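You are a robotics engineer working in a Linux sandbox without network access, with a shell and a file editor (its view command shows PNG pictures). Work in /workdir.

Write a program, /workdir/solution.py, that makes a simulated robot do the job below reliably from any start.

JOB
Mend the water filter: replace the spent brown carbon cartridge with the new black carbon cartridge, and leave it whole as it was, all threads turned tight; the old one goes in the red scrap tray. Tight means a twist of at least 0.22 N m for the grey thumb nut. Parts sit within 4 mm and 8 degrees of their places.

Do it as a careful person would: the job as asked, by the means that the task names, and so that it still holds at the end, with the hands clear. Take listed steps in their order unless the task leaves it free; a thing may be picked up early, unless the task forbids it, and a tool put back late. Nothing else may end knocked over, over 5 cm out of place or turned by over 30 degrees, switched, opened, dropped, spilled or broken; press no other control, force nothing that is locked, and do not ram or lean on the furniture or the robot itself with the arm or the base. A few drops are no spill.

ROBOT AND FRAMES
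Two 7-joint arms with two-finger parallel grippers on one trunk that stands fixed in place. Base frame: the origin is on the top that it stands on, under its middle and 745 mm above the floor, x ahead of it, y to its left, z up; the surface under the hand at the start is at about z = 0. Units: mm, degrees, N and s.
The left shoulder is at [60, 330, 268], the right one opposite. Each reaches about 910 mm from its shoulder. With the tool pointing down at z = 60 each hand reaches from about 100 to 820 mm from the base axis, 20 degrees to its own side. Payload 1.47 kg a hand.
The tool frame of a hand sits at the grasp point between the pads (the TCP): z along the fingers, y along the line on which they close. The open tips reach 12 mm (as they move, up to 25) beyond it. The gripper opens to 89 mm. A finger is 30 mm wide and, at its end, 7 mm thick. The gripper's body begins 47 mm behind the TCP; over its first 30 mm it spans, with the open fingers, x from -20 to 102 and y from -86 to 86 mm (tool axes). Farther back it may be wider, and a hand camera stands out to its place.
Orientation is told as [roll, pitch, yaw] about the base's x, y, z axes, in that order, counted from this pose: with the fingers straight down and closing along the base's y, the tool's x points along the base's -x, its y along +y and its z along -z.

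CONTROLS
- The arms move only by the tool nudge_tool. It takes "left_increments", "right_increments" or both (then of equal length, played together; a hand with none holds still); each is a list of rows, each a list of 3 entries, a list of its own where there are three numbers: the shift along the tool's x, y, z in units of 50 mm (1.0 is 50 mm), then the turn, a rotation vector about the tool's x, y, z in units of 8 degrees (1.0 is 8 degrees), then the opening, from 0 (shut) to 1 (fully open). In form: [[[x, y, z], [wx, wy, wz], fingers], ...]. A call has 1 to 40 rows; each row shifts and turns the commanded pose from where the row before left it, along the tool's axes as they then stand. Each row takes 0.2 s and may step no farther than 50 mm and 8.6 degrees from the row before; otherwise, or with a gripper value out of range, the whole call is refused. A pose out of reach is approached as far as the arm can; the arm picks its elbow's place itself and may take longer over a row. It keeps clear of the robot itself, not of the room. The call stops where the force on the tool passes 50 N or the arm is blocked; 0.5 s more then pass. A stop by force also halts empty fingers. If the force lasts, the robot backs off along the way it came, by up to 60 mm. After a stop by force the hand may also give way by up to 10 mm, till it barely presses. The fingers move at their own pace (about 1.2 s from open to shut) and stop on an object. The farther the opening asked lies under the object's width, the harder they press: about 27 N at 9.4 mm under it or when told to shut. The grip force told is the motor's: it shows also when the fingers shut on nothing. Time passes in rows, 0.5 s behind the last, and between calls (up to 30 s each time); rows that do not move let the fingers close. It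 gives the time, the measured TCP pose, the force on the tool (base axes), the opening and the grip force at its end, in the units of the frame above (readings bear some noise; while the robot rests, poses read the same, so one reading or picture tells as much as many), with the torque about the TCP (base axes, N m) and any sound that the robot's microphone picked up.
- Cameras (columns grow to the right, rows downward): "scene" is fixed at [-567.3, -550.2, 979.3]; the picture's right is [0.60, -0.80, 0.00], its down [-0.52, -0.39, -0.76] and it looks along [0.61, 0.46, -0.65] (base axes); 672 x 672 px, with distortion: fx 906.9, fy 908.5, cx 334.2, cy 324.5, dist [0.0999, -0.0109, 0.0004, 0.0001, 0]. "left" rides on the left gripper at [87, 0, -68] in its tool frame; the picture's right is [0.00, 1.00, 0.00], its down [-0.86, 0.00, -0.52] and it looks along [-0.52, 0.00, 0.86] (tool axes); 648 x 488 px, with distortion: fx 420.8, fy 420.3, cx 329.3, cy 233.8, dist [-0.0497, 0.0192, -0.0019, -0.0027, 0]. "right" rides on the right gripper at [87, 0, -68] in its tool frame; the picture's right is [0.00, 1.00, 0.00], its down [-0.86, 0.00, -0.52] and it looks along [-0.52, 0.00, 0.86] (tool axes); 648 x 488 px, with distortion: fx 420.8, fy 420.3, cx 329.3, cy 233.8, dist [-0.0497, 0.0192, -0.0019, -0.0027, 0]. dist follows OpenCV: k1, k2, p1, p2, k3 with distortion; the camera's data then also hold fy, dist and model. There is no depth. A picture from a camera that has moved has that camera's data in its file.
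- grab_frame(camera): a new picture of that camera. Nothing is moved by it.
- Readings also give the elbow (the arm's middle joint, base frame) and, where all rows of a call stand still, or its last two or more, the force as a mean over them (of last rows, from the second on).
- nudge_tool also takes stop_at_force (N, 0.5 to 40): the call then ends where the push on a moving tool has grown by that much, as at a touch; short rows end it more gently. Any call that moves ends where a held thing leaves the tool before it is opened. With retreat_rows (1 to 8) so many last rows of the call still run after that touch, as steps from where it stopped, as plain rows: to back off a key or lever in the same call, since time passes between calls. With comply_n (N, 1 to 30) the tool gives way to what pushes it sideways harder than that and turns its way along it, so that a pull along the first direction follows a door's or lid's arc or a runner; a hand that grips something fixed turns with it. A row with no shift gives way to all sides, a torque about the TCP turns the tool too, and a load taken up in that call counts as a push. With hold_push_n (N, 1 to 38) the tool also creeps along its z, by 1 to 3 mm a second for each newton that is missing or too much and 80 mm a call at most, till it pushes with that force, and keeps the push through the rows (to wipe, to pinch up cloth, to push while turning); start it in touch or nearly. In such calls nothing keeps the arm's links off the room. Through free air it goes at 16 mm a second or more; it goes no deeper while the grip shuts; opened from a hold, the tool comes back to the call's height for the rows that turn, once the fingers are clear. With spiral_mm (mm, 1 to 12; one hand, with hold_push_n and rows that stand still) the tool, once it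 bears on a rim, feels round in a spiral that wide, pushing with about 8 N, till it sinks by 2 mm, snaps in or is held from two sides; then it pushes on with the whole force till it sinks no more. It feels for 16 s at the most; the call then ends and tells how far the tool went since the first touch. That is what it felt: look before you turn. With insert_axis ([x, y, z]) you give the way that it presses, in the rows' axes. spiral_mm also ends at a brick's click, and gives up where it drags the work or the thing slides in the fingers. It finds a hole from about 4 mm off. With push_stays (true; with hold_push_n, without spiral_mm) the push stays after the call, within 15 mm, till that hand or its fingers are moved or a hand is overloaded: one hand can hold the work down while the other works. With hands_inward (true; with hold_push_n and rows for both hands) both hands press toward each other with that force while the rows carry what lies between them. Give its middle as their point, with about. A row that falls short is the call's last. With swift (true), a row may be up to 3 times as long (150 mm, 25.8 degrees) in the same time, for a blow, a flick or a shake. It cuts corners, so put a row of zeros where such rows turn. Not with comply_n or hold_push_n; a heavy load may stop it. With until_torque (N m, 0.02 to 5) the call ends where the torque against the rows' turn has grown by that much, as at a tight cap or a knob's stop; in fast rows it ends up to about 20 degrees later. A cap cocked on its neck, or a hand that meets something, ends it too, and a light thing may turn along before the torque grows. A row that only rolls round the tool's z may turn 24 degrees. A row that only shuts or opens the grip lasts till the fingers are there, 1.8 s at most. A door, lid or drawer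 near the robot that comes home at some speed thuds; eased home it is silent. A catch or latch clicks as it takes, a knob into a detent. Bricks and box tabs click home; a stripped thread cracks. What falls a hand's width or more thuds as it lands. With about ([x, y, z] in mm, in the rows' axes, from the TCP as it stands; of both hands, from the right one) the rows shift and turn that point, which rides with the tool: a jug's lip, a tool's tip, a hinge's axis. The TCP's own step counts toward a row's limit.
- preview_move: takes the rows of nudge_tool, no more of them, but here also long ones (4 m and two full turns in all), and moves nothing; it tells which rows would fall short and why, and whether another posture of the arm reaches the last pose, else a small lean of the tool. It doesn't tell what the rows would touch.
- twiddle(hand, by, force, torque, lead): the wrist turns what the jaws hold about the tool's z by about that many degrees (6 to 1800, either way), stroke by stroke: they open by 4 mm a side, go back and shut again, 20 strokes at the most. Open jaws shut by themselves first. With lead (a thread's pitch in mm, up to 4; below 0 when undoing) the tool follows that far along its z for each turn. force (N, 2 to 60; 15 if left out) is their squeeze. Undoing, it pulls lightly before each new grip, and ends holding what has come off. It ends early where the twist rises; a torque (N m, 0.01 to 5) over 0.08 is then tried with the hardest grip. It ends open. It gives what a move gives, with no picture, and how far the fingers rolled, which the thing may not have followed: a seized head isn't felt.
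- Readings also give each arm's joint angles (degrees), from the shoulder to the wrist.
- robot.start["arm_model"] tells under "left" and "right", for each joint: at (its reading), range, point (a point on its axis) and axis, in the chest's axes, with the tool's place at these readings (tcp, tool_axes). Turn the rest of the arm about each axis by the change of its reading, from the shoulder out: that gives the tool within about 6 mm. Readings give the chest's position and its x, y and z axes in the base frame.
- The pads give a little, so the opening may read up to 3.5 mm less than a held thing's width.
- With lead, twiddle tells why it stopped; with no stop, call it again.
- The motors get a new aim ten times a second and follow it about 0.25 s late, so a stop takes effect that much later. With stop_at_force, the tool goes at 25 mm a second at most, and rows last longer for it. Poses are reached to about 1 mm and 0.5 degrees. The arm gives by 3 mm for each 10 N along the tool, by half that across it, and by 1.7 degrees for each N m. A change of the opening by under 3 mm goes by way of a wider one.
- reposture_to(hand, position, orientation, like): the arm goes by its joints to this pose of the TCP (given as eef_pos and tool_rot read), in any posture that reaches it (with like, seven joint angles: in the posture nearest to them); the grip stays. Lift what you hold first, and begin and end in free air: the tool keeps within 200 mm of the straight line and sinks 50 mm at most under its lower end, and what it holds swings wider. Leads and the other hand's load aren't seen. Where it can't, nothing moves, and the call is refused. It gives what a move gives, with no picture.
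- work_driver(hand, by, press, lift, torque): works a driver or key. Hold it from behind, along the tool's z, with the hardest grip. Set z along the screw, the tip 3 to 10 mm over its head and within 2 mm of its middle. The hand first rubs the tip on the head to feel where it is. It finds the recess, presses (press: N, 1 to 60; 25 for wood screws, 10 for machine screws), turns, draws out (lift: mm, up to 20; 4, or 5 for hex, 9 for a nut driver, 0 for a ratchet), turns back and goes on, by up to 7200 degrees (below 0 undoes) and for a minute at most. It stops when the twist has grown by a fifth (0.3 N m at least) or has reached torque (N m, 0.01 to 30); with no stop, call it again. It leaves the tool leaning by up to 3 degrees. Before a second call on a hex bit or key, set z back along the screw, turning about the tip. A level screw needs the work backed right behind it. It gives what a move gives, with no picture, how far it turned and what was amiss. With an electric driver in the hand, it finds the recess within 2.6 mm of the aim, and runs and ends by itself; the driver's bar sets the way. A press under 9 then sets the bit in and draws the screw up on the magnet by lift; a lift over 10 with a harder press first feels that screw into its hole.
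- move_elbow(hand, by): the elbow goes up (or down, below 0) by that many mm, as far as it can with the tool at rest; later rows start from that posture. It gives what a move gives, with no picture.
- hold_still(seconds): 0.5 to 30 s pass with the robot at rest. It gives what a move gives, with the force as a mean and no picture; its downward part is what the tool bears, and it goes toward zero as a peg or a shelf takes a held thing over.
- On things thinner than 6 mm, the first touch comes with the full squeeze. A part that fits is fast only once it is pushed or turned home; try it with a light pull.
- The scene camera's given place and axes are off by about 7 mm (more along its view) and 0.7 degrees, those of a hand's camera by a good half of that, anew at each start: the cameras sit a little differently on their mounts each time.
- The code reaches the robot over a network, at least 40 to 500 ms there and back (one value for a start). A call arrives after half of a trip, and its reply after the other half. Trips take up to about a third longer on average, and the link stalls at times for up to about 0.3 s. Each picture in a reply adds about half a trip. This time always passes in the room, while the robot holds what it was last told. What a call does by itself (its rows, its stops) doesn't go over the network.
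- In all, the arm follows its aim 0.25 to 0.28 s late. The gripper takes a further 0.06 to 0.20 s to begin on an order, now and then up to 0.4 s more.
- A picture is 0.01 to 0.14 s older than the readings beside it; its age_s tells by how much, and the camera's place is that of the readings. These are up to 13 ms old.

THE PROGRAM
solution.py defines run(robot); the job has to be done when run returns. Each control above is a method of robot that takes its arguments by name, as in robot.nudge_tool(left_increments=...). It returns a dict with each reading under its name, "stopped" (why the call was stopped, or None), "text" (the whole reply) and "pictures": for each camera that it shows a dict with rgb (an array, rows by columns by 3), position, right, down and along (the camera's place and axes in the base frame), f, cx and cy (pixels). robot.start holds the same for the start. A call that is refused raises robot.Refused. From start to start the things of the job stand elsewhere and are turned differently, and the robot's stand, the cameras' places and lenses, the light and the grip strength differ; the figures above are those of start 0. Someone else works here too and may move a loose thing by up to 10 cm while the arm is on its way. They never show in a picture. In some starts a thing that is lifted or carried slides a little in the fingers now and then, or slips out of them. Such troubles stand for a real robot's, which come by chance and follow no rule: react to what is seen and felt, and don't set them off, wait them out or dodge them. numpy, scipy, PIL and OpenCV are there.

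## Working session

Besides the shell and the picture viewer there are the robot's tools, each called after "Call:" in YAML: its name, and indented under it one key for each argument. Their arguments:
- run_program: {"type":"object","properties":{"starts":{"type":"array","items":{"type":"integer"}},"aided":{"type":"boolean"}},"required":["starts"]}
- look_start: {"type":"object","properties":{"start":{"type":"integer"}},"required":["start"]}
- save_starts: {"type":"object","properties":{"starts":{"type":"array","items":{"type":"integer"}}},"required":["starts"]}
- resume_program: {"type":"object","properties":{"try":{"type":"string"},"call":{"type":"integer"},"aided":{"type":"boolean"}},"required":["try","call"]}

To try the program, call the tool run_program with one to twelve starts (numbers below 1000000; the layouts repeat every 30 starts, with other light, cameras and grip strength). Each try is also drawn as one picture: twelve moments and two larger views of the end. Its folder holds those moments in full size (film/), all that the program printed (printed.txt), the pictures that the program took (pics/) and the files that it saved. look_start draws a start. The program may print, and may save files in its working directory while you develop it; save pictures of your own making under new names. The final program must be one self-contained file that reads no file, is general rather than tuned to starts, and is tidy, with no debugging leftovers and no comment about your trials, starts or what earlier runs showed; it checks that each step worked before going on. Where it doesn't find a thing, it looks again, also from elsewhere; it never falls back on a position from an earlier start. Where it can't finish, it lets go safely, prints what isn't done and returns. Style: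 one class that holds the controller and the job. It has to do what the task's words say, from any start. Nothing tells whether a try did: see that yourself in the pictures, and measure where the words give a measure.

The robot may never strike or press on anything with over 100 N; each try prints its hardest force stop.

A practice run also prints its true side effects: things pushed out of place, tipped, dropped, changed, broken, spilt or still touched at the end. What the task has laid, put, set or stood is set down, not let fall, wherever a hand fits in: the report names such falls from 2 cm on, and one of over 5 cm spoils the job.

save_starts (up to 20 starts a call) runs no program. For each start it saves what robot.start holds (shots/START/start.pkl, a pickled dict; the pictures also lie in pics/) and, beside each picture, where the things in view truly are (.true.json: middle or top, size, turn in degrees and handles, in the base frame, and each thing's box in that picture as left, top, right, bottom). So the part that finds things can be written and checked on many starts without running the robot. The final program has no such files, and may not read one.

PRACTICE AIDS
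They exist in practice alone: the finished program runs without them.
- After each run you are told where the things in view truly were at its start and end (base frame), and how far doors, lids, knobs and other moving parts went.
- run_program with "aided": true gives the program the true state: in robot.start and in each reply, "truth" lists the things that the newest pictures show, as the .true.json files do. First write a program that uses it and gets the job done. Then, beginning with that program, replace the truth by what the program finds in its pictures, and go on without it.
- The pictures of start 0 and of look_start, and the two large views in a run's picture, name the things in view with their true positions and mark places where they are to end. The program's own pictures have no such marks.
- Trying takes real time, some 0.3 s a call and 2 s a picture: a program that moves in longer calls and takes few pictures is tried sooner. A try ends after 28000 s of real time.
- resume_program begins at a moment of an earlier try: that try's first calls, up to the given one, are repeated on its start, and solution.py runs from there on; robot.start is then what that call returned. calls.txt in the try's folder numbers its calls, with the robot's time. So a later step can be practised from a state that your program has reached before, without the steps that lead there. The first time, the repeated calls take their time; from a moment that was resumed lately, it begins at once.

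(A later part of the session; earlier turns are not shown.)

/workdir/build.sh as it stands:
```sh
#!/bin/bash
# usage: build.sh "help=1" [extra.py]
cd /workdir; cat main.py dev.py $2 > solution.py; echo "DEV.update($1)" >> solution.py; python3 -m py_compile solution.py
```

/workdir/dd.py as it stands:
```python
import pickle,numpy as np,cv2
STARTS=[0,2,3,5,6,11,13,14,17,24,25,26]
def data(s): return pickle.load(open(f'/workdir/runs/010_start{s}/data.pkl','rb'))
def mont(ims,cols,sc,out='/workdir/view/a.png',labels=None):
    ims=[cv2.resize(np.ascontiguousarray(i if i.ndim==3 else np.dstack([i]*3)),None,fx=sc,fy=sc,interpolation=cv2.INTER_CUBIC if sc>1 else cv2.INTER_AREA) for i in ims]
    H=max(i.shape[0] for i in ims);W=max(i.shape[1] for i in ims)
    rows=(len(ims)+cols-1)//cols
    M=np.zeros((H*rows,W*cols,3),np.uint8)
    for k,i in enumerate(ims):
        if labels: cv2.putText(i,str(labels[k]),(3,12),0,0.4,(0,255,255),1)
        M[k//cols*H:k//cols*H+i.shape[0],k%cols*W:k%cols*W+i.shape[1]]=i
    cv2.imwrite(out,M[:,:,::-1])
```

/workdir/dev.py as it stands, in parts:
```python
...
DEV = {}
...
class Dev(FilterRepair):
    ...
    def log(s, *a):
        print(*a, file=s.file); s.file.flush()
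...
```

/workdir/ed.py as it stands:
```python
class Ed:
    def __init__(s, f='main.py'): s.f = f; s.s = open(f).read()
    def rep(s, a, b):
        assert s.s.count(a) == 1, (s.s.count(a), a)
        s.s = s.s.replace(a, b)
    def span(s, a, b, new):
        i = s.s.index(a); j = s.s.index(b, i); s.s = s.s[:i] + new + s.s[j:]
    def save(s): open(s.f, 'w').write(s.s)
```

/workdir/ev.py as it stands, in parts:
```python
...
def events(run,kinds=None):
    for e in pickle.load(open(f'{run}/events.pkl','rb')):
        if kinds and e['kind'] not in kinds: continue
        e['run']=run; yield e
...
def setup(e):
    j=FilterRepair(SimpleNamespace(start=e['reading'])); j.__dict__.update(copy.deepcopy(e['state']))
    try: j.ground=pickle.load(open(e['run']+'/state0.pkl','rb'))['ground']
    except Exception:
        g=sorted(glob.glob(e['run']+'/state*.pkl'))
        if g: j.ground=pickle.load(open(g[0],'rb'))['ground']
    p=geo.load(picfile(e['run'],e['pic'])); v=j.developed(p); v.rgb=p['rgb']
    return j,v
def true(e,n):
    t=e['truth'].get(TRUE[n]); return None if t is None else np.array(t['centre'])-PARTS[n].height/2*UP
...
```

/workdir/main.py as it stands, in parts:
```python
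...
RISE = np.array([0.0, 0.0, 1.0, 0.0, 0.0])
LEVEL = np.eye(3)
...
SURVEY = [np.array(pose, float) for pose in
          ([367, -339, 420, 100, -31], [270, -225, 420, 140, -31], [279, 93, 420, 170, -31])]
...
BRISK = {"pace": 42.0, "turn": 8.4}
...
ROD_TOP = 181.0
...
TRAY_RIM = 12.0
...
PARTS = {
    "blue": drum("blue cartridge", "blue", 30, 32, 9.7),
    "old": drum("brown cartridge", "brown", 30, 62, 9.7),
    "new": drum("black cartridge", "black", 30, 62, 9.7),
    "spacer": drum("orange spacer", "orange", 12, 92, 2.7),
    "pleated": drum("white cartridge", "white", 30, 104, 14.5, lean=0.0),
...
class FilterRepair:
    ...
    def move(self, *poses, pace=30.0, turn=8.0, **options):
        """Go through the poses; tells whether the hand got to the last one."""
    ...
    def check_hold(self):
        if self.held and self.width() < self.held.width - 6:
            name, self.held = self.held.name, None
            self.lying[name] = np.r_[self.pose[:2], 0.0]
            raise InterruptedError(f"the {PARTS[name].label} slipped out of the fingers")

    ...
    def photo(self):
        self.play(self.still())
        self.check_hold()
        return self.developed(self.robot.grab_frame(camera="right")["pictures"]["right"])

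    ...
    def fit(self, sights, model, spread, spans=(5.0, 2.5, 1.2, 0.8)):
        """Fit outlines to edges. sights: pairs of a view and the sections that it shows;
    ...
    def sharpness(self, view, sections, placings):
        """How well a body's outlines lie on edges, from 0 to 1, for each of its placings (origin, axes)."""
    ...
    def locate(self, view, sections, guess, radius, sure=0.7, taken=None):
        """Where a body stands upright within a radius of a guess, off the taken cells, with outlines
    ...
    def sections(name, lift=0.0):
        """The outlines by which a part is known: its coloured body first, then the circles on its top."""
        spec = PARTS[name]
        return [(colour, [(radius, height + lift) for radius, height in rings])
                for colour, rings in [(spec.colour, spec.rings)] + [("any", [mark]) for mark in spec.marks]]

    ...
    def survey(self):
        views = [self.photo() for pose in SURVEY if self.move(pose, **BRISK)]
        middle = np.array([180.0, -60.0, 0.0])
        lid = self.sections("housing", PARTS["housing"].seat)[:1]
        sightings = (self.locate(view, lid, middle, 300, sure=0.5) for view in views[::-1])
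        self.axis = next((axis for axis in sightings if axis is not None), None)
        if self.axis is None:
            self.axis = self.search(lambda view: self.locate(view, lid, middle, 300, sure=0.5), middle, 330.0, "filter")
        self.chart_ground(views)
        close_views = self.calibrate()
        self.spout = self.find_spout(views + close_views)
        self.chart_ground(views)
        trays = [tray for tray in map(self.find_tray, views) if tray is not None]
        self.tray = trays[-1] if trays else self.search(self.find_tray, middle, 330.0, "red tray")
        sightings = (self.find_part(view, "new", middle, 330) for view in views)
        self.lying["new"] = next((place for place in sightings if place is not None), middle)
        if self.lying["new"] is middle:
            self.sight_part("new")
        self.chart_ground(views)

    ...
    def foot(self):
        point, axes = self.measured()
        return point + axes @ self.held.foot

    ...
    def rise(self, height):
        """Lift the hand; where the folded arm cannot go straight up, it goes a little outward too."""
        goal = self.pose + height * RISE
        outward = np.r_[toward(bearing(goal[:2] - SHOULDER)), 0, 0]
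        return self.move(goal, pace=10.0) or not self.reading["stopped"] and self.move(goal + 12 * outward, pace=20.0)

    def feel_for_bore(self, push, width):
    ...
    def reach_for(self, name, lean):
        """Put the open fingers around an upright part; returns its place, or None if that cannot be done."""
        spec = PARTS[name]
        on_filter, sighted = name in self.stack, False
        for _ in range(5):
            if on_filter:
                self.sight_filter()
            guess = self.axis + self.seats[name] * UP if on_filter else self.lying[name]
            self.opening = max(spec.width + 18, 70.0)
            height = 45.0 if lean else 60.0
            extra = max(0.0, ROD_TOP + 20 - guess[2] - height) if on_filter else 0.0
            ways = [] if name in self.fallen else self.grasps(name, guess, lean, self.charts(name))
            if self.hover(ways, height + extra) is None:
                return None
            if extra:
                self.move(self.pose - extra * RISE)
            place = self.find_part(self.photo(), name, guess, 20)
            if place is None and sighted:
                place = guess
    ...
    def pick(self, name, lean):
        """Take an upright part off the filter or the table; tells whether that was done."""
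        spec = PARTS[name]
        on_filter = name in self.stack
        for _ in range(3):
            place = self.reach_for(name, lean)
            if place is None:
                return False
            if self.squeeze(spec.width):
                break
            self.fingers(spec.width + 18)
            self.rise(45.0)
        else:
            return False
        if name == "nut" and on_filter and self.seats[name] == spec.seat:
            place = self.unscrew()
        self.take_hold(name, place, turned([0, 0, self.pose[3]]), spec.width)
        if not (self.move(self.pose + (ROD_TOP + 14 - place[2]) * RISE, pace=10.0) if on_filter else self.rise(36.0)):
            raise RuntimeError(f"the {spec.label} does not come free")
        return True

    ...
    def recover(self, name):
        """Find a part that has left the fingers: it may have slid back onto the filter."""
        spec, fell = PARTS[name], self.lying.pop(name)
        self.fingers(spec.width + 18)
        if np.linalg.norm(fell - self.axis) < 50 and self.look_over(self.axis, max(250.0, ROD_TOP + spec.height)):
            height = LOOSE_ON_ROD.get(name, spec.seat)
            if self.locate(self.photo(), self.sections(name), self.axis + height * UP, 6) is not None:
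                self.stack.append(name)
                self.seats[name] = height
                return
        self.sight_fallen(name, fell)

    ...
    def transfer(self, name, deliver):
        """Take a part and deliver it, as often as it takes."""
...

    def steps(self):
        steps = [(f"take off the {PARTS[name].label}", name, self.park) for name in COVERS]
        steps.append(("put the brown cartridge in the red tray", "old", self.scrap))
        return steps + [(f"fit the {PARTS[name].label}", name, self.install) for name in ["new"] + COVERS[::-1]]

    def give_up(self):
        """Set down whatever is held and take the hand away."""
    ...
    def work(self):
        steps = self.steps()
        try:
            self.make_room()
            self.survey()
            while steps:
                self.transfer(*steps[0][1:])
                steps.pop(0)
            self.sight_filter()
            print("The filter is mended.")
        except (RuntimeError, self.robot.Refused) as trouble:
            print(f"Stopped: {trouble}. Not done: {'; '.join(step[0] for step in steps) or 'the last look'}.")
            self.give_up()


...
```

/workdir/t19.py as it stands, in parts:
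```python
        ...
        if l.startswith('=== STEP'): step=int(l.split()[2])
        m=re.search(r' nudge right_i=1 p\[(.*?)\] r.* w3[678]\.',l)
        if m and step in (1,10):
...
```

```bash
cd /workdir && python3 - <<'EOF'
from ed import Ed
e=Ed('main.py')
e.rep('''        return self.move(goal, pace=10.0) or not self.reading["stopped"] and self.move(goal + 12 * outward, pace=20.0)
''','''        if not self.move(goal, pace=10.0) and not self.reading["stopped"]:
            self.move(goal + 12 * outward, pace=20.0)
''')
e.rep('''        if not (self.move(self.pose + (ROD_TOP + 14 - place[2]) * RISE, pace=10.0) if on_filter else self.rise(36.0)):
            raise''','''        if on_filter:
            self.move(self.pose + (ROD_TOP + 14 - place[2]) * RISE, pace=10.0)
        else:
            self.rise(36.0)
        if self.reading["stopped"] or self.foot()[2] < (ROD_TOP if on_filter else TRAY_RIM):
            raise''')
e.rep('''        views = [self.photo() for pose in SURVEY if self.move(pose, **BRISK)]
''','''        views = []
        for pose in SURVEY:
            self.move(pose, **BRISK)
            views.append(self.photo())
''')
e.rep('''    def steps(self):
''','''    def perform(self, name, deliver):
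        """Do a step; where it fails, let go, find the part anew and give it one more try."""
        try:
            self.transfer(name, deliver)
        except (RuntimeError, self.robot.Refused) as trouble:
            print(f"Trying again: {trouble}.")
            self.give_up()
            if name not in self.stack:
                self.recover(name)
            self.transfer(name, deliver)

    def steps(self):
''')
e.rep("self.transfer(*steps[0][1:])","self.perform(*steps[0][1:])")
e.rep('''        spec, fell = PARTS[name], self.lying.pop(name)
''','''        spec, fell = PARTS[name], self.lying.pop(name, self.pose[:3]) * (1, 1, 0)
''')
e.rep('''            name, self.held = self.held.name, None
            self.lying[name] = np.r_[self.pose[:2], 0.0]
            raise''','''            name, self.held = self.held.name, None
            raise''')
e.save()
EOF
grep -n "self.rise(" main.py | head -20; grep -n "lying\[" main.py; cat drop.py
```

```text
1017:        self.rise(50.0)
1050:            self.rise(45.0)
1059:            self.rise(36.0)
1067:        self.rise(30.0)
1083:        self.rise(40.0)
1531:                self.rise(40.0)
511:            sites.append(("new", self.lying["new"], "new"))
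855:            self.lying[name] = place
875:        self.lying["new"] = next((place for place in sightings if place is not None), middle)
876:        if self.lying["new"] is middle:
982:            guess = self.axis + self.seats[name] * UP if on_filter else self.lying[name]
997:                    sighted = np.linalg.norm(self.lying[name] - guess) < 5
1001:                self.lying[name] = place
1080:            self.lying[name] = np.r_[self.foot()[:2], place[2]]
1104:        return self.lying["old"][2] > 0 and np.linalg.norm(self.lying["old"] - self.tray) < 45
1387:        self.lying[name] = np.r_[points.mean(axis=0)[:2], points[:, 2].max() - spec.height]
1537:        origin, frame = self.fallen.get(name) or self.sight_fallen(name, self.lying[name])
1544:            self.sight_fallen(name, self.lying[name] if missed else self.drag_out(name, origin, frame), frame[:, 2])


# ---- practice only: let go of parts on the way, to see how they land
import random
class Drop(Dev):
    def __init__(s, robot):
        super().__init__(robot)
        s.rng = random.Random(int(sum(robot.start['right_joint angles']) * 10) + DEV.get('seed', 0))
        s.first = s.rng.choice(DEV.get('first', range(0, 10))); s.dropped = {}; s.armed = False
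        s.names = s.rng.choice(DEV['kinds']) if 'kinds' in DEV else DEV.get('names', PARTS)
    def pick(s, *a):
        s.armed = super().pick(*a); return s.armed
    def follow(s, way):
        if s.held and s.armed and s.done >= s.first and s.dropped.get(s.done, 0) < DEV.get('times', 1) and s.held.name in s.names and s.rng.random() < DEV.get('p', 1):
            s.dropped[s.done] = s.dropped.get(s.done, 0) + 1
            rows = s.rows(way, **BRISK); dist = np.cumsum([50 * np.linalg.norm(r[0]) for r in rows])
            k = max(1, int(np.searchsorted(dist, s.rng.uniform(20, min(dist[-1], 330))))); k = min(k, 36)
            w = (s.width() + 14) / 89
            rows = rows[:k] + [[r[0], r[1], w] for r in rows[k:k + 2]] + [[[0, 0, 0], [0, 0, 0], w]] * 2
            s.play(rows); s.pose = s.measured_pose(); s.log('  DROP', s.held.name, s.foot().round())
            s.play(s.still()); s.armed = False
            s.check_hold(); s.log('  NOT DROPPED'); return False
        s.armed = False
        return super().follow(way)
def run(robot):
    d = Drop(robot)
    try: d.work()
    except Exception:
        d.log(traceback.format_exc()); print(traceback.format_exc()[-600:])
```

```bash
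cd /workdir && cat > fault.py <<'EOF'


# ---- practice only: make steps fail at random moments
import random
class Fault(Dev):
    def __init__(s, robot):
        super().__init__(robot)
        s.rng = random.Random(int(sum(robot.start['right_joint angles']) * 10) + DEV.get('seed', 0)); s.fuse = -1
    def perform(s, name, deliver):
        s.fuse = s.rng.randrange(1, 34 if name == 'nut' else 14) if s.rng.random() < 0.5 or name == 'nut' else -1
        super().perform(name, deliver); s.fuse = -1
    def move(s, *a, **k):
        s.fuse -= 1
        if s.fuse == 0:
            s.log('  FAULT', s.done, s.held and s.held.name, s.pose.round(), [f.name for f in traceback.extract_stack()[-5:-1]]); raise RuntimeError('fault')
        return super().move(*a, **k)
def run(robot):
    d = Fault(robot)
    try: d.work()
    except Exception:
        d.log(traceback.format_exc()); print(traceback.format_exc()[-600:])
EOF
./build.sh "" fault.py
```

```text
(no output)
```

Call:
run_program:
  starts: [1,3,4,8,14,20]
  aided: true

```text
start 1: the program ran to its end; ended at 196 s after 139 calls; force stops 0; side effects: none; picture: runs/037_start1/film.png
truly, at the start (base frame, mm): water filter base middle [216.0, -37.0, 91.0], turned -78.0 degrees; blue mineral cartridge middle [205.0, -39.0, 47.0], turned -78.0 degrees; new black carbon cartridge middle [232.0, -242.0, 19.0], turned 91.0 degrees; orange spacer disc middle [205.0, -39.0, 98.0], turned -78.0 degrees; white pleated cartridge middle [205.0, -39.0, 119.0], turned -78.0 degrees; clear filter housing middle [205.0, -39.0, 94.0], turned -78.0 degrees; grey thumb nut middle [205.0, -39.0, 163.0], turned -78.0 degrees; yellow end cap middle [205.0, -39.0, 180.0], turned -78.0 degrees; spent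 brown carbon cartridge middle [205.0, -39.0, 77.0], turned -78.0 degrees; water filter leaflet middle [469.0, 9.0, 133.0], turned -87.0 degrees; green tray middle [232.0, -242.0, 6.0], turned -89.0 degrees; red scrap tray middle [261.0, 190.0, 6.0], turned -90.0 degrees
truly, at the end (base frame, mm): water filter base middle [162.0, -37.0, 91.0], turned -11.0 degrees; blue mineral cartridge middle [159.0, -48.0, 47.0], turned -12.0 degrees; new black carbon cartridge middle [232.0, -242.0, 19.0], turned 91.0 degrees; orange spacer disc middle [159.0, -49.0, 98.0], turned -12.0 degrees; white pleated cartridge middle [159.0, -49.0, 119.0], turned -12.0 degrees; clear filter housing middle [159.0, -49.0, 94.0], turned -14.0 degrees; grey thumb nut middle [159.0, -48.0, 170.0], turned -118.0 degrees; yellow end cap middle [282.0, 74.0, 8.0], turned -79.0 degrees; spent brown carbon cartridge middle [159.0, -48.0, 77.0], turned -12.0 degrees; purifier scrap top [261.0, 190.0, 4.0], turned -90.0 degrees; water filter leaflet middle [469.0, 9.0, 133.0], turned -87.0 degrees; green tray middle [232.0, -242.0, 6.0], turned -89.0 degrees; red scrap tray middle [261.0, 190.0, 6.0], turned -90.0 degrees
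Trying again: fault.
Stopped: the fingers have lost the thumb nut. Not done: take off the thumb nut; take off the housing; take off the white cartridge; take off the orange spacer; put the brown cartridge in the red tray; fit the black cartridge; fit the orange spacer; fit the white cartridge; fit the housing; fit the thumb nut; fit the end cap.

start 3: the program ran to its end; ended at 1119 s after 654 calls; force stops 0; side effects: none; picture: runs/037_start3/film.png
truly, at the start (base frame, mm): water filter base middle [190.0, 53.0, 91.0], turned -108.0 degrees; blue mineral cartridge middle [179.0, 56.0, 47.0], turned -108.0 degrees; new black carbon cartridge middle [98.0, -97.0, 15.0], turned -18.0 degrees; orange spacer disc middle [179.0, 56.0, 98.0], turned -108.0 degrees; white pleated cartridge middle [179.0, 56.0, 119.0], turned -108.0 degrees; clear filter housing middle [179.0, 56.0, 94.0], turned -108.0 degrees; grey thumb nut middle [179.0, 56.0, 163.0], turned -108.0 degrees; yellow end cap middle [179.0, 56.0, 180.0], turned -108.0 degrees; spent brown carbon cartridge middle [179.0, 56.0, 77.0], turned -108.0 degrees; water filter leaflet middle [474.0, 107.0, 133.0], turned -99.0 degrees
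truly, at the end (base frame, mm): water filter base middle [190.0, 52.0, 91.0], turned -108.0 degrees; blue mineral cartridge middle [179.0, 56.0, 47.0], turned -108.0 degrees; new black carbon cartridge middle [180.0, 56.0, 77.0], turned 156.0 degrees; orange spacer disc middle [179.0, 57.0, 98.0], turned -109.0 degrees; white pleated cartridge middle [179.0, 55.0, 119.0], turned -108.0 degrees; clear filter housing middle [180.0, 56.0, 94.0], turned -109.0 degrees; grey thumb nut middle [179.0, 56.0, 163.0], turned 25.0 degrees; yellow end cap middle [179.0, 56.0, 180.0], turned -108.0 degrees; spent brown carbon cartridge middle [261.0, 240.0, 19.0], turned 50.0 degrees; red scrap tray middle [261.0, 240.0, 6.0], turned -90.0 degrees; water filter leaflet middle [474.0, 107.0, 133.0], turned -99.0 degrees; green tray middle [261.0, -218.0, 6.0], turned -96.0 degrees
Trying again: fault.
Trying again: fault.
Trying again: fault.
Trying again: fault.
Trying again: fault.
Trying again: fault.
Trying again: fault.
The filter is mended.

start 4: the program ran to its end; ended at 812 s after 534 calls; force stops 0; side effects: none; picture: runs/037_start4/film.png
truly, at the start (base frame, mm): water filter base middle [218.0, -26.0, 91.0], turned -59.0 degrees; blue mineral cartridge middle [208.0, -31.0, 47.0], turned -59.0 degrees; new black carbon cartridge middle [162.0, -240.0, 15.0], turned -163.0 degrees; orange spacer disc middle [208.0, -31.0, 98.0], turned -59.0 degrees; white pleated cartridge middle [208.0, -31.0, 119.0], turned -59.0 degrees; clear filter housing middle [208.0, -31.0, 94.0], turned -59.0 degrees; grey thumb nut middle [208.0, -31.0, 163.0], turned -59.0 degrees; yellow end cap middle [208.0, -31.0, 180.0], turned -59.0 degrees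; spent brown carbon cartridge middle [208.0, -31.0, 77.0], turned -59.0 degrees; purifier scrap top [265.0, 175.0, 4.0], turned -116.0 degrees; water filter leaflet middle [498.0, 16.0, 133.0], turned -90.0 degrees; green tray middle [262.0, -268.0, 6.0], turned -101.0 degrees; red scrap tray middle [265.0, 175.0, 6.0], turned -116.0 degrees
truly, at the end (base frame, mm): water filter base middle [217.0, -26.0, 91.0], turned -58.0 degrees; blue mineral cartridge middle [208.0, -32.0, 47.0], turned -58.0 degrees; new black carbon cartridge middle [208.0, -31.0, 77.0], turned 180.0 degrees; orange spacer disc middle [208.0, -32.0, 98.0], turned -61.0 degrees; white pleated cartridge middle [208.0, -32.0, 119.0], turned -51.0 degrees; clear filter housing middle [207.0, -32.0, 94.0], turned -59.0 degrees; grey thumb nut middle [208.0, -32.0, 163.0], turned 128.0 degrees; yellow end cap middle [208.0, -32.0, 180.0], turned -59.0 degrees; spent brown carbon cartridge middle [266.0, 174.0, 19.0], turned 96.0 degrees; purifier scrap top [265.0, 175.0, 4.0], turned -116.0 degrees; red scrap tray middle [265.0, 175.0, 6.0], turned -116.0 degrees; water filter leaflet middle [498.0, 16.0, 133.0], turned -90.0 degrees; green tray middle [262.0, -268.0, 6.0], turned -101.0 degrees
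Trying again: fault.
Trying again: fault.
the white cartridge slipped out of the fingers
Trying again: fault.
Trying again: fault.
The filter is mended.

start 8: the program ran to its end; ended at 446 s after 338 calls; force stops 0; side effects: none; picture: runs/037_start8/film.png
truly, at the start (base frame, mm): water filter base middle [195.0, 9.0, 91.0], turned -60.0 degrees; blue mineral cartridge middle [185.0, 4.0, 47.0], turned -60.0 degrees; new black carbon cartridge middle [296.0, -239.0, 19.0], turned -77.0 degrees; clear filter housing middle [185.0, 4.0, 94.0], turned -60.0 degrees; grey thumb nut middle [185.0, 4.0, 163.0], turned -60.0 degrees; yellow end cap middle [185.0, 4.0, 180.0], turned -60.0 degrees; spent brown carbon cartridge middle [185.0, 4.0, 77.0], turned -60.0 degrees; purifier scrap top [261.0, 221.0, 4.0], turned -84.0 degrees; water filter leaflet middle [478.0, 70.0, 133.0], turned -83.0 degrees; red scrap tray middle [261.0, 221.0, 6.0], turned -84.0 degrees; green tray middle [261.0, -219.0, 6.0], turned -88.0 degrees
truly, at the end (base frame, mm): water filter base middle [195.0, 9.0, 91.0], turned -60.0 degrees; blue mineral cartridge middle [185.0, 4.0, 47.0], turned -60.0 degrees; new black carbon cartridge middle [296.0, -239.0, 19.0], turned -77.0 degrees; orange spacer disc middle [185.0, 4.0, 98.0], turned -60.0 degrees; clear filter housing middle [188.0, 3.0, 101.0], turned -66.0 degrees; grey thumb nut middle [312.0, -105.0, 7.0], turned -168.0 degrees; yellow end cap middle [121.0, 120.0, 8.0], turned -27.0 degrees; spent brown carbon cartridge middle [185.0, 4.0, 77.0], turned -60.0 degrees; purifier scrap top [261.0, 221.0, 4.0], turned -84.0 degrees; green tray middle [261.0, -219.0, 6.0], turned -88.0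 degrees; water filter leaflet middle [478.0, 70.0, 133.0], turned -83.0 degrees; red scrap tray middle [261.0, 221.0, 6.0], turned -84.0 degrees
Trying again: fault.
the housing slipped out of the fingers
the housing slipped out of the fingers
Trying again: the housing cannot be taken off the filter.
Stopped: the housing cannot be taken off the filter. Not done: take off the housing; take off the white cartridge; take off the orange spacer; put the brown cartridge in the red tray; fit the black cartridge; fit the orange spacer; fit the white cartridge; fit the housing; fit the thumb nut; fit the end cap.

start 14: the program ran to its end; ended at 1174 s after 673 calls; force stops 0; side effects: none; picture: runs/037_start14/film.png
truly, at the start (base frame, mm): water filter base middle [199.0, 3.0, 91.0], turned -153.0 degrees; blue mineral cartridge middle [193.0, 13.0, 47.0], turned -153.0 degrees; new black carbon cartridge middle [78.0, -227.0, 15.0], turned -164.0 degrees; orange spacer disc middle [193.0, 13.0, 98.0], turned -153.0 degrees; white pleated cartridge middle [193.0, 13.0, 119.0], turned -153.0 degrees; clear filter housing middle [193.0, 13.0, 94.0], turned -153.0 degrees; grey thumb nut middle [193.0, 13.0, 163.0], turned -153.0 degrees; yellow end cap middle [193.0, 13.0, 180.0], turned -153.0 degrees; spent brown carbon cartridge middle [193.0, 13.0, 77.0], turned -153.0 degrees; purifier scrap top [266.0, 205.0, 4.0], turned -92.0 degrees; green tray middle [281.0, -259.0, 6.0], turned -80.0 degrees; water filter leaflet middle [465.0, 68.0, 133.0], turned -89.0 degrees; red scrap tray middle [266.0, 205.0, 6.0], turned -92.0 degrees
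truly, at the end (base frame, mm): water filter base middle [199.0, 3.0, 91.0], turned -153.0 degrees; blue mineral cartridge middle [193.0, 13.0, 47.0], turned -153.0 degrees; new black carbon cartridge middle [193.0, 13.0, 77.0], turned -174.0 degrees; orange spacer disc middle [193.0, 14.0, 98.0], turned -154.0 degrees; white pleated cartridge middle [194.0, 13.0, 119.0], turned -163.0 degrees; clear filter housing middle [193.0, 14.0, 94.0], turned -154.0 degrees; grey thumb nut middle [193.0, 13.0, 163.0], turned 103.0 degrees; yellow end cap middle [193.0, 13.0, 180.0], turned -17.0 degrees; spent brown carbon cartridge middle [277.0, 190.0, 19.0], turned -38.0 degrees; purifier scrap top [266.0, 205.0, 4.0], turned -92.0 degrees; water filter leaflet middle [465.0, 68.0, 133.0], turned -89.0 degrees; red scrap tray middle [266.0, 205.0, 6.0], turned -92.0 degrees; green tray middle [281.0, -259.0, 6.0], turned -80.0 degrees
Trying again: fault.
the end cap slipped out of the fingers
Trying again: fault.
Trying again: fault.
Trying again: fault.
The filter is mended.

start 20: the program ran to its end; ended at 806 s after 603 calls; force stops 0; side effects: none; picture: runs/037_start20/film.png
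truly, at the start (base frame, mm): water filter base middle [221.0, -34.0, 91.0], turned -104.0 degrees; blue mineral cartridge middle [210.0, -31.0, 47.0], turned -104.0 degrees; new black carbon cartridge middle [283.0, -229.0, 19.0], turned 99.0 degrees; orange spacer disc middle [210.0, -31.0, 98.0], turned -104.0 degrees; white pleated cartridge middle [210.0, -31.0, 119.0], turned -104.0 degrees; clear filter housing middle [210.0, -31.0, 94.0], turned -104.0 degrees; grey thumb nut middle [210.0, -31.0, 163.0], turned -104.0 degrees; yellow end cap middle [210.0, -31.0, 180.0], turned -104.0 degrees; spent brown carbon cartridge middle [210.0, -31.0, 77.0], turned -104.0 degrees; purifier scrap top [270.0, 169.0, 4.0], turned -91.0 degrees; water filter leaflet middle [492.0, -5.0, 133.0], turned -98.0 degrees; green tray middle [262.0, -236.0, 6.0], turned -93.0 degrees; red scrap tray middle [270.0, 169.0, 6.0], turned -91.0 degrees
truly, at the end (base frame, mm): water filter base middle [221.0, -34.0, 91.0], turned -104.0 degrees; blue mineral cartridge middle [210.0, -31.0, 47.0], turned -104.0 degrees; new black carbon cartridge middle [210.0, -31.0, 77.0], turned -73.0 degrees; orange spacer disc middle [210.0, -31.0, 98.0], turned -124.0 degrees; white pleated cartridge middle [210.0, -31.0, 119.0], turned -103.0 degrees; clear filter housing middle [211.0, -31.0, 94.0], turned -103.0 degrees; grey thumb nut middle [210.0, -31.0, 163.0], turned -19.0 degrees; yellow end cap middle [210.0, -31.0, 180.0], turned -101.0 degrees; spent brown carbon cartridge middle [269.0, 170.0, 19.0], turned -39.0 degrees; purifier scrap top [270.0, 169.0, 4.0], turned -91.0 degrees; water filter leaflet middle [492.0, -5.0, 133.0], turned -98.0 degrees; red scrap tray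 middle [270.0, 169.0, 6.0], turned -91.0 degrees; green tray middle [262.0, -236.0, 6.0], turned -93.0 degrees
Trying again: fault.
Trying again: fault.
Trying again: fault.
Trying again: fault.
Trying again: fault.
Trying again: fault.
The filter is mended.
```

```bash
cd /workdir && cp main.py solution.py; for r in runs/037*; do echo "## $r"; grep "FAULT\|SLIP\|Traceback\|MOVED\|PART.*None true\|RESCUE" $r/log.txt | tr -s ' ' | tr -d "'" | cut -c1-130; done
```

```text
## runs/037_start1
 FAULT 1 None [205. -40. 194. 198. 0.] [transfer, pick, unscrew, nut_holds]
## runs/037_start14
 FAULT 0 cap [193. 14. 200. 69. 0.] [perform, transfer, transfer, pick]
 SLIP cap [193. 14. 230. 69. 0.]
 SLIP cap [ 392. -231. 77. 17. 0.]
 FAULT 1 None [193. 13. 204. 69. 0.] [pick, reach_for, settle, feel_down]
 FAULT 10 None [193. 13. 185. -66. 0.] [transfer, install, screw_tight, regrip_nut]
 FAULT 11 cap [122. 121. 64. 102. 0.] [hover, hover, travel, follow]
 SLIP cap [122. 121. 58. 102. 0.]
 PART cap None true [ 98. 197. 0.] guess [121.5 120.3 0. ] tilt 0 q (0.66, 0.64)
 PART cap None true [ 98. 197. 0.] guess [121.5 120.3 0. ] tilt 0 q (0.62, 0.64)
## runs/037_start20
 FAULT 1 None [210. -31. 184. 198. 0.] [transfer, pick, unscrew, regrip_nut]
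 FAULT 4 None [209. -29. 230. 113. 35.] [transfer, transfer, pick, reach_for]
 FAULT 5 None [265. 168. 40. 177. 35.] [set_down, set_down, let_go, rise]
 SLIP old [265. 168. 70. 177. 35.]
 FAULT 7 spacer [209. -29. 216. 113. 35.] [transfer, install, slide_down, feel_down]
 SLIP spacer [ 218. -374. 89. 44. 35.]
 FAULT 8 pleated [210. -31. 186. 103. -0.] [transfer, transfer, install, slide_down]
 SLIP pleated [210. -31. 171. 103. -0.]
 FAULT 9 housing [210. -31. 173. 63. -0.] [transfer, transfer, install, slide_down]
 SLIP housing [210. -31. 198. 63. 0.]
## runs/037_start3
 FAULT 1 None [179. 56. 184. 73. 0.] [transfer, pick, unscrew, stroke]
 FAULT 3 pleated [179. 56. 231. 103. 0.] [hover, hover, travel, follow]
 SLIP pleated [ 392. -216. 97. 19. 1.]
 FAULT 4 spacer [178. 58. 121. 133. 35.] [perform, transfer, transfer, pick]
 SLIP spacer [178. 58. 150. 133. 35.]
 FAULT 6 new [101. -98. 72. -29. 35.] [hover, hover, travel, follow]
 SLIP new [101. -98. 66. -29. 35.]
 FAULT 7 None [179. 56. 250. 133. 0.] [hover, hover, travel, follow]
 SLIP spacer [179. 56. 280. 133. 0.]
 FAULT 9 None [296. 8. 158. 55. 0.] [pick, reach_for, settle, feel_down]
 SLIP housing [296. 8. 188. 55. 0.]
 FAULT 10 None [179. 56. 185. -47. 0.] [transfer, install, screw_tight, stroke]
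## runs/037_start4
 FAULT 1 None [209. -31. 185. -71. 0.] [transfer, pick, unscrew, stroke]
 FAULT 2 housing [ 72. -104. 176. 87. -0.] [park, <genexpr>, set_down, set_down]
 SLIP housing [ 72. -104. 166. 87. -0.]
 SLIP pleated [ 392. -312. 51. 3. 1.]
 FAULT 3 None [ 392. -312. 250. 3. 0.] [look_over, <genexpr>, travel, follow]
 SLIP pleated [ 392. -312. 280. 3. 0.]
 FAULT 6 new [ 164. -238. 36. 42. 35.] [transfer, transfer, pick, rise]
 SLIP new [ 164. -238. 67. 42. 35.]
## runs/037_start8
 FAULT 0 None [120. 114. 58. 112. -0.] [set_down, set_down, let_go, rise]
 SLIP cap [120. 114. 88. 112. -0.]
 SLIP housing [185. 4. 224. 69. 0.]
 SLIP housing [186. 4. 300. 69. 0.]
```

```bash
cd /workdir && n=$(grep -n "SLIP housing" runs/037_start8/log.txt | head -1 | cut -d: -f1); sed -n "$((n-6)),$((n+75))p" runs/037_start8/log.txt | sed -E 's/ q\[[^]]*\] e[0-9]+//; s/nudge right_i=/n/; s/; the commanded pose.*//; s/, /,/g' | tr -s ' ' | cut -c1-170; echo; n=$(grep -n "FAULT" runs/037_start1/log.txt | head -1 | cut -d: -f1); sed -n "$((n)),$((n+22))p" runs/037_start1/log.txt | sed -E 's/ q\[[^]]*\] e[0-9]+//; s/nudge right_i=/n/; s/; the commanded pose.*//; s/, /,/g' | tr -s ' ' | cut -c1-170
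```

```text
168 t=250/366 n1 p[185.2,3.7,191.1] r[0,0,-111] F[0.2,0.2,1.5] T0.02 w47.7 
169 t=252/368 n5 stop_at=4.0 p[185.0,2.9,168.4] r[0,0,-111] F[0.5,-0.4,0.2] T-0.03 w47.7 
170 t=253/368 n1 p[185.0,2.8,168.2] r[0,0,-111] F[-0.3,0.2,-0.2] T-0.02 w47.7 
171 t=254/370 n1 p[186.0,4.1,169.5] r[0,0,-111] F[0.3,0.8,-0.6] T0.01 w47.7 
172 t=255/372 n1 p[185.8,4.0,169.2] r[0,0,-111] F[0.3,0.7,0.5] T0.03 w29.4 
173 t=257/375 n17 p[187.4,4.4,223.5] r[0,0,-111] F[0.0,0.6,1.3] T0.01 w16.8 stopped in row 7 (right hand): the held thing left the tool
 SLIP housing [185. 4. 224. 69. 0.]
174 t=259/376 n1 p[187.3,4.0,222.7] r[0,0,-111] F[0.0,-0.7,0.0] T0.0 w48.0 
176 t=261/377 n5 p[190.3,3.3,305.6] r[0,0,-111] F[0.1,0.1,0.2] T0.01 w48.0 
177 t=262/378 n1 p[190.2,3.3,305.5] r[0,0,-111] F[0.8,-0.2,-0.4] T-0.02 w48.0 
178 photo
180 t=266/382 n4 p[187.0,2.6,248.8] r[0,0,-111] F[0.4,-0.3,-0.4] T-0.01 w88.5 
181 t=267/382 n1 p[187.1,2.5,249.3] r[0,0,-111] F[0.2,0.8,-0.3] T0.0 w88.5 
182 photo
 FILTER housing [185.9 4.4 0. ] blue [185. 4. 32.] base [195.0,9.0,91.0] -60.0
184 t=269/386 n6 p[187.8,5.1,335.4] r[0,0,-111] F[0.2,-0.1,0.3] T0.0 w70.5 
185 t=271/386 n4 p[187.7,7.8,226.3] r[0,0,-111] F[-1.4,-0.6,0.1] T0.0 w70.5 
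186 t=272/387 n1 p[187.6,7.6,226.2] r[0,0,-111] F[-0.2,-0.1,0.3] T0.02 w70.5 
187 photo
 PART housing [185.8 4.1 32. ] true [186. 4. 32.] guess [185.9 4.4 32. ] tilt 0 q (0.95,0.93)
188 t=274/389 n3 p[189.3,4.9,188.9] r[0,0,-111] F[-0.1,0.3,0.1] T0.0 w47.4 
189 t=274/390 n1 p[185.3,3.9,190.0] r[0,0,-111] F[0.1,0.0,-0.1] T-0.03 w47.4 
190 t=276/391 n5 stop_at=4.0 p[184.5,3.5,167.2] r[0,0,-111] F[-0.8,-0.1,-0.5] T0.03 w47.4 
191 t=277/391 n1 p[185.7,3.6,168.2] r[0,0,-111] F[0.4,0.7,0.0] T0.0 w47.4 
192 t=279/393 n1 p[185.6,3.6,168.2] r[0,0,-111] F[0.0,-0.5,0.3] T0.01 w29.6 
193 t=283/398 n17 p[187.2,5.1,299.5] r[0,0,-111] F[-0.7,-0.4,1.4] T0.03 w16.4 stopped in row 15 (right hand): the held thing left the tool
 SLIP housing [186. 4. 300. 69. 0.]
194 t=284/400 n1 p[186.8,4.4,298.7] r[0,0,-111] F[0.2,0.2,0.4] T0.01 w47.3 
196 t=286/401 n4 p[186.8,3.9,305.0] r[0,0,-111] F[0.3,0.0,-0.5] T0.01 w47.3 
197 t=287/401 n1 p[186.8,3.9,305.0] r[0,0,-111] F[-0.3,-0.8,0.4] T-0.03 w47.3 
198 photo
200 t=290/404 n4 p[187.2,5.2,252.2] r[0,0,-111] F[0.6,0.4,-0.8] T-0.01 w88.6 
201 t=291/404 n1 p[187.2,5.1,252.3] r[0,0,-111] F[-0.2,0.9,-0.7] T-0.02 w88.6 
202 photo
 FILTER housing [184.5 1.5 0. ] blue [185. 4. 32.] base [195.0,9.0,91.0] -60.0
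204 t=294/407 n6 p[185.6,1.3,337.1] r[0,0,-111] F[0.2,0.5,0.1] T0.02 w69.7 
205 t=295/408 n4 p[182.2,2.5,227.0] r[0,0,-111] F[1.3,-0.7,0.6] T0.0 w70.2 
206 t=296/409 n1 p[182.3,2.8,227.1] r[0,0,-111] F[0.4,0.1,0.0] T-0.01 w69.4 
207 photo
 PART housing [184. -1. 32.] true [187. 3. 39.] guess [184.5 1.5 32. ] tilt 3 q (0.8,0.98)
208 t=298/411 n3 p[182.2,-0.7,190.8] r[0,0,-111] F[0.2,0.2,-0.1] T-0.03 w47.6 
209 t=299/412 n1 p[183.7,-0.6,190.3] r[0,0,-111] F[0.3,0.3,-1.1] T0.01 w47.6 
210 t=301/414 n5 stop_at=4.0 p[185.8,-1.7,173.7] r[0,0,-111] F[-1.3,-1.0,2.1] T-0.02 w48.1 stopped in row 5 (right hand): the force on the tool changed by as much as was 
211 t=303/417 n6 p[185.8,-1.8,222.9] r[0,0,-111] F[0.1,1.1,0.4] T0.0 w47.4 
213 t=305/418 n4 p[186.7,2.5,249.4] r[0,0,-111] F[0.2,0.0,0.0] T0.0 w88.6 
214 t=306/418 n1 p[186.7,2.3,249.3] r[0,0,-111] F[0.5,0.7,0.4] T-0.03 w88.6 
215 photo
 FILTER housing [184.6 1.7 0. ] blue [185. 4. 32.] base [195.0,9.0,91.0] -60.0
217 t=308/422 n6 p[185.9,1.5,335.4] r[0,0,-111] F[0.0,-0.2,-1.4] T-0.01 w69.8 
218 t=310/422 n4 p[186.2,3.2,227.1] r[0,0,-111] F[-0.2,0.7,0.0] T-0.04 w69.8 
219 t=311/423 n1 p[186.1,3.0,226.9] r[0,0,-111] F[-0.4,-0.4,-0.5] T0.01 w69.8 
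220 photo
 PART housing [182.9 -1.8 32. ] true [187. 3. 39.] guess [184.6 1.7 32. ] tilt 3 q (0.82,1.0)
221 t=313/426 n3 p[183.9,-1.6,189.1] r[0,0,-111] F[0.4,0.0,-0.2] T0.0 w47.6 
222 t=314/426 n1 p[184.4,-2.2,190.7] r[0,0,-111] F[0.3,-0.1,0.2] T0.01 w47.6 
223 t=315/427 n1 p[182.0,-1.9,190.6] r[0,0,-111] F[0.2,0.3,-0.3] T0.01 w47.6 
224 t=316/430 n5 stop_at=4.0 p[183.1,-1.8,173.5] r[0,0,-111] F[-0.1,-0.4,0.0] T0.01 w47.6 stopped in row 5 (right hand): the force on the tool changed by as much as was a
225 t=318/432 n6 p[183.8,-1.6,223.0] r[0,0,-111] F[0.4,1.2,-0.8] T0.02 w47.6 
227 t=320/433 n4 p[185.8,1.2,250.5] r[0,0,-111] F[0.2,0.2,-0.1] T0.0 w88.5 
228 t=321/434 n1 p[185.8,1.0,250.3] r[0,0,-111] F[0.5,0.0,-0.5] T0.0 w88.5 
229 photo
 FILTER housing [184.8 1.9 0. ] blue [185. 4. 32.] base [195.0,9.0,91.0] -60.0
231 t=324/437 n6 p[185.4,1.0,336.1] r[0,0,-111] F[-0.5,0.1,0.1] T0.0 w70.6 
232 t=326/438 n4 p[185.8,2.6,226.0] r[0,0,-111] F[-0.2,0.1,-0.1] T0.0 w70.6 
233 t=326/439 n1 p[185.6,2.3,225.9] r[0,0,-111] F[0.1,0.3,0.4] T-0.04 w70.6 
234 photo
 PART housing [183.2 -1.8 32. ] true [187. 3. 39.] guess [184.8 1.9 32. ] tilt 3 q (0.84,1.0)
235 t=328/441 n3 p[185.3,-2.0,187.6] r[0,0,-111] F[0.2,0.0,-0.2] T0.01 w48.4 
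236 t=329/442 n1 p[183.8,-1.1,190.0] r[0,0,-111] F[0.6,0.5,0.3] T-0.01 w48.4 
237 t=330/443 n1 p[182.6,-2.3,190.9] r[0,0,-111] F[-0.5,0.4,-0.2] T-0.01 w48.4 
238 t=332/445 n5 stop_at=4.0 p[182.3,-2.1,173.3] r[0,0,-111] F[0.7,0.5,1.3] T-0.03 w48.4 stopped in row 5 (right hand): the force on the tool changed by as much as was as
239 t=334/448 n6 p[182.1,-1.1,224.0] r[0,0,-111] F[-0.1,0.2,0.1] T-0.01 w48.4 
241 t=336/450 n4 p[183.2,3.3,250.3] r[0,0,-111] F[0.1,0.7,-0.7] T-0.02 w88.4 
242 t=337/451 n1 p[183.2,3.1,250.1] r[0,0,-111] F[-0.4,-0.8,0.1] T0.01 w88.4 
243 photo
 FILTER housing [184.9 1.7 0. ] blue [185. 4. 32.] base [195.0,9.0,91.0] -60.0
245 t=340/454 n6 p[182.3,1.1,337.8] r[0,0,-111] F[1.0,-0.6,-0.4] T-0.01 w70.3 
246 t=341/455 n4 p[186.2,2.7,227.4] r[0,0,-111] F[-1.2,-1.1,-0.2] T0.01 w70.3 
247 t=342/455 n1 p[186.2,2.4,227.2] r[0,0,-111] F[-0.3,-1.5,1.5] T0.02 w70.3 
248 photo
 PART housing [184.2 -0.7 32. ] true [187. 3. 39.] guess [184.9 1.7 32. ] tilt 3 q (0.73,0.94)
249 t=344/457 n3 p[183.2,0.3,190.6] r[0,0,-111] F[-0.6,-0.2,0.6] T-0.01 w48.5 

 FAULT 1 None [205. -40. 194. 198. 0.] ['transfer','pick','unscrew','nut_holds']
112 t=160/272 n1 p[206.3,-39.5,197.0] r[0,0,18] F[0.4,-0.2,-0.1] T0.03 w54.7 
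113 t=162/273 n4 p[205.6,-40.1,226.2] r[0,0,18] F[0.2,0.2,0.5] T0.01 w54.7 
=== STEP 1 nut park call 113
115 t=165/275 n10 p[205.5,-39.5,253.0] r[0,0,-27] F[0.2,-0.4,-0.5] T0.02 w88.7 
116 t=166/276 n1 p[205.5,-39.5,253.0] r[0,0,-27] F[0.3,0.2,-0.1] T0.0 w88.7 
117 photo
 FILTER nut [205.2 -39.7 0. ] blue [205. -39. 32.] base [216.0,-37.0,91.0] -78.0
119 t=170/280 n15 p[205.8,-39.6,246.0] r[0,0,-117] F[0.1,0.0,0.5] T-0.05 w70.0 
120 t=171/281 n1 p[205.8,-39.7,245.8] r[0,0,-116] F[-0.2,0.3,-0.9] T0.0 w70.0 
121 photo
 PART nut [202.6 -44.7 156. ] true [205. -40. 164.] guess [205.2 -39.7 156. ] tilt 0 q (0.75,0.89)
122 t=172/284 n3 p[202.8,-44.9,206.0] r[0,0,-116] F[0.8,0.3,-0.7] T0.02 w56.0 
123 t=173/284 n1 p[202.7,-45.4,205.0] r[0,0,-116] F[-0.4,-0.1,-0.6] T-0.01 w56.0 
124 t=174/285 n1 p[203.4,-44.2,205.1] r[0,0,-116] F[-0.1,0.8,0.3] T0.0 w56.0 
125 t=176/287 n5 stop_at=4.0 p[203.4,-43.5,183.9] r[0,0,-116] F[0.2,0.0,0.2] T0.01 w56.0 
126 t=176/287 n1 p[203.1,-44.7,183.8] r[0,0,-116] F[0.1,0.0,1.2] T-0.01 w56.0 
127 t=178/290 n1 p[203.1,-44.8,183.8] r[0,0,-117] F[-0.5,0.1,0.1] T-0.01 w38.4 
130 t=180/297 n6 p[205.2,-42.3,186.2] r[1,-1,18] F[3.6,6.0,0.5] T-0.02 w38.4 
131 t=182/301 n1 p[205.0,-42.5,186.3] r[0,-1,18] F[-1.4,0.5,-0.2] T-0.02 w48.5 
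132 t=185/304 n12 p[203.1,-44.5,183.7] r[0,0,108] F[0.4,-0.8,-0.2] T0.06 w48.5 
133 t=186/306 n1 p[205.0,-43.9,185.1] r[0,0,108] F[5.5,0.8,1.1] T-0.04 w36.9 
134 t=188/315 n12 p[200.4,-38.6,186.2] r[0,1,-100] F[-3.3,4.6,-3.0] T-0.11 w25.3 stopped in row 9 (right hand): the held thing left the tool
```

```bash
cd /workdir && cat > t20.py <<'EOF'
from ev import *
import collections
np.set_printoptions(suppress=True,precision=1)
D=collections.defaultdict(list)
for run in sorted(glob.glob(sys.argv[1])):
    try: es=list(events(run,['part']))
    except Exception: continue
    for e in es:
        n=e['name']
        if n not in e['state']['stack'] or e['radius']>30: continue
        try: j,v=setup(e)
        except Exception: continue
        t=true(e,n); S=j.sections(n)
        p=j.locate(v,S,e['guess'],20)
        if p is None or t is None: print(run,n,'none',t,e['guess']); continue
        ray=(v.place-p)/(v.place-p)[2]
        x,sup=j.fit([(v,S)],lambda x:(p+np.r_[x[:2],0]+x[2]*ray,LEVEL,j.mount),np.array([2.,2.,8.]),(3.,2.,1.2,.8))
        q=p+np.r_[x[:2],0]+x[2]*ray
        s0,s1=(j.sharpness(v,S,[(a,LEVEL)])[0] for a in (p,q))
        if abs(t[2]-p[2])>2 or abs(x[2])>2.5: print(run[5:],e['pic'],n,'p',p-t,'q',q-t,'%.2f %.2f'%(s0,s1))
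        if abs(t[2]-p[2])<=2: D[n].append((x[2],s1-s0))
for n,d in D.items(): d=np.array(d); print(n,len(d),np.percentile(d[:,0],[0,10,50,90,100]),np.percentile(100*d[:,1],[0,50,100]))
EOF
(python3 t20.py 'runs/03[27]*' > a.txt & python3 t20.py 'runs/02[18]*' > b.txt; wait); cat a.txt b.txt
```

```text
037_start1 121 nut p [-2.4 -4.7 -8. ] q [-0.4 -1.5 -2.5] 0.75 0.85
037_start14 69 cap p [2.5 5.2 7.5] q [ 0.2 -0.2 -1.5] 0.96 1.00
037_start8 207 housing p [-3. -4. -7.] q [-1.   0.3 -0.6] 0.80 0.91
037_start8 220 housing p [-4.1 -4.8 -7. ] q [-4.5 -5.2 -8.1] 0.82 0.80
037_start8 234 housing p [-3.8 -4.8 -7. ] q [-3.7 -4.9 -7.6] 0.84 0.82
037_start8 248 housing p [-2.8 -3.7 -7. ] q [-1.   0.2 -0.5] 0.73 0.88
037_start8 262 housing p [-3.8 -4.8 -7. ] q [-4.2 -5.3 -8.8] 0.84 0.83
037_start8 278 housing p [-4.7 -4.4 -7. ] q [-4.9 -5.  -8.4] 0.84 0.86
037_start8 292 housing p [-5.4 -4.9 -7. ] q [ -5.8  -5.5 -10.2] 0.81 0.77
037_start8 306 housing p [-3.9 -4.2 -7. ] q [-2.2  0.1 -0.4] 0.80 0.92
037_start8 318 housing p [-4.9 -4.5 -7. ] q [-5.4 -5.1 -8.5] 0.83 0.81
037_start8 332 housing p [-4.2 -3.9 -7. ] q [-2.3  0.2 -0.4] 0.77 0.92
cap 17 [-2.3 -1.7 -1.2 -0.8 -0. ] [0.  0.1 0.2]
nut 23 [-2.  -1.5 -0.9  0.   0.2] [-0.8 -0.   2.1]
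housing 18 [-0.4 -0.3 -0.1  0.2  0.3] [-0.3  0.   0.2]
pleated 16 [-2.3 -2.2 -1.4 -0.7 -0.4] [-2.8  1.1  4.3]
spacer 16 [-1.5 -1.3 -1.  -0.6 -0.4] [-0.4  0.6  3.5]
old 15 [-1.7 -1.3 -0.8 -0.5 -0.4] [-0.9  1.   3.1]
021_start51 151 pleated p [-0.4 -0.   0. ] q [-1.8 -0.9 -2.6] 0.83 0.89
cap 24 [-1.9 -1.7 -1.1 -0.7 -0.2] [0.  0.1 0.3]
nut 24 [-2.1 -1.6 -0.9  0.   1.6] [-1.   0.2  1.8]
housing 24 [-0.5 -0.3 -0.   0.3  0.5] [-1.4 -0.   0.2]
pleated 20 [-2.6 -2.2 -1.5 -0.8  0.1] [-1.7  1.3  6.4]
spacer 20 [-1.6 -1.2 -0.8 -0.4 -0. ] [-0.   0.6  2.3]
old 20 [-1.4 -1.  -0.6 -0.4 -0.3] [-0.6  0.5  2.8]
```

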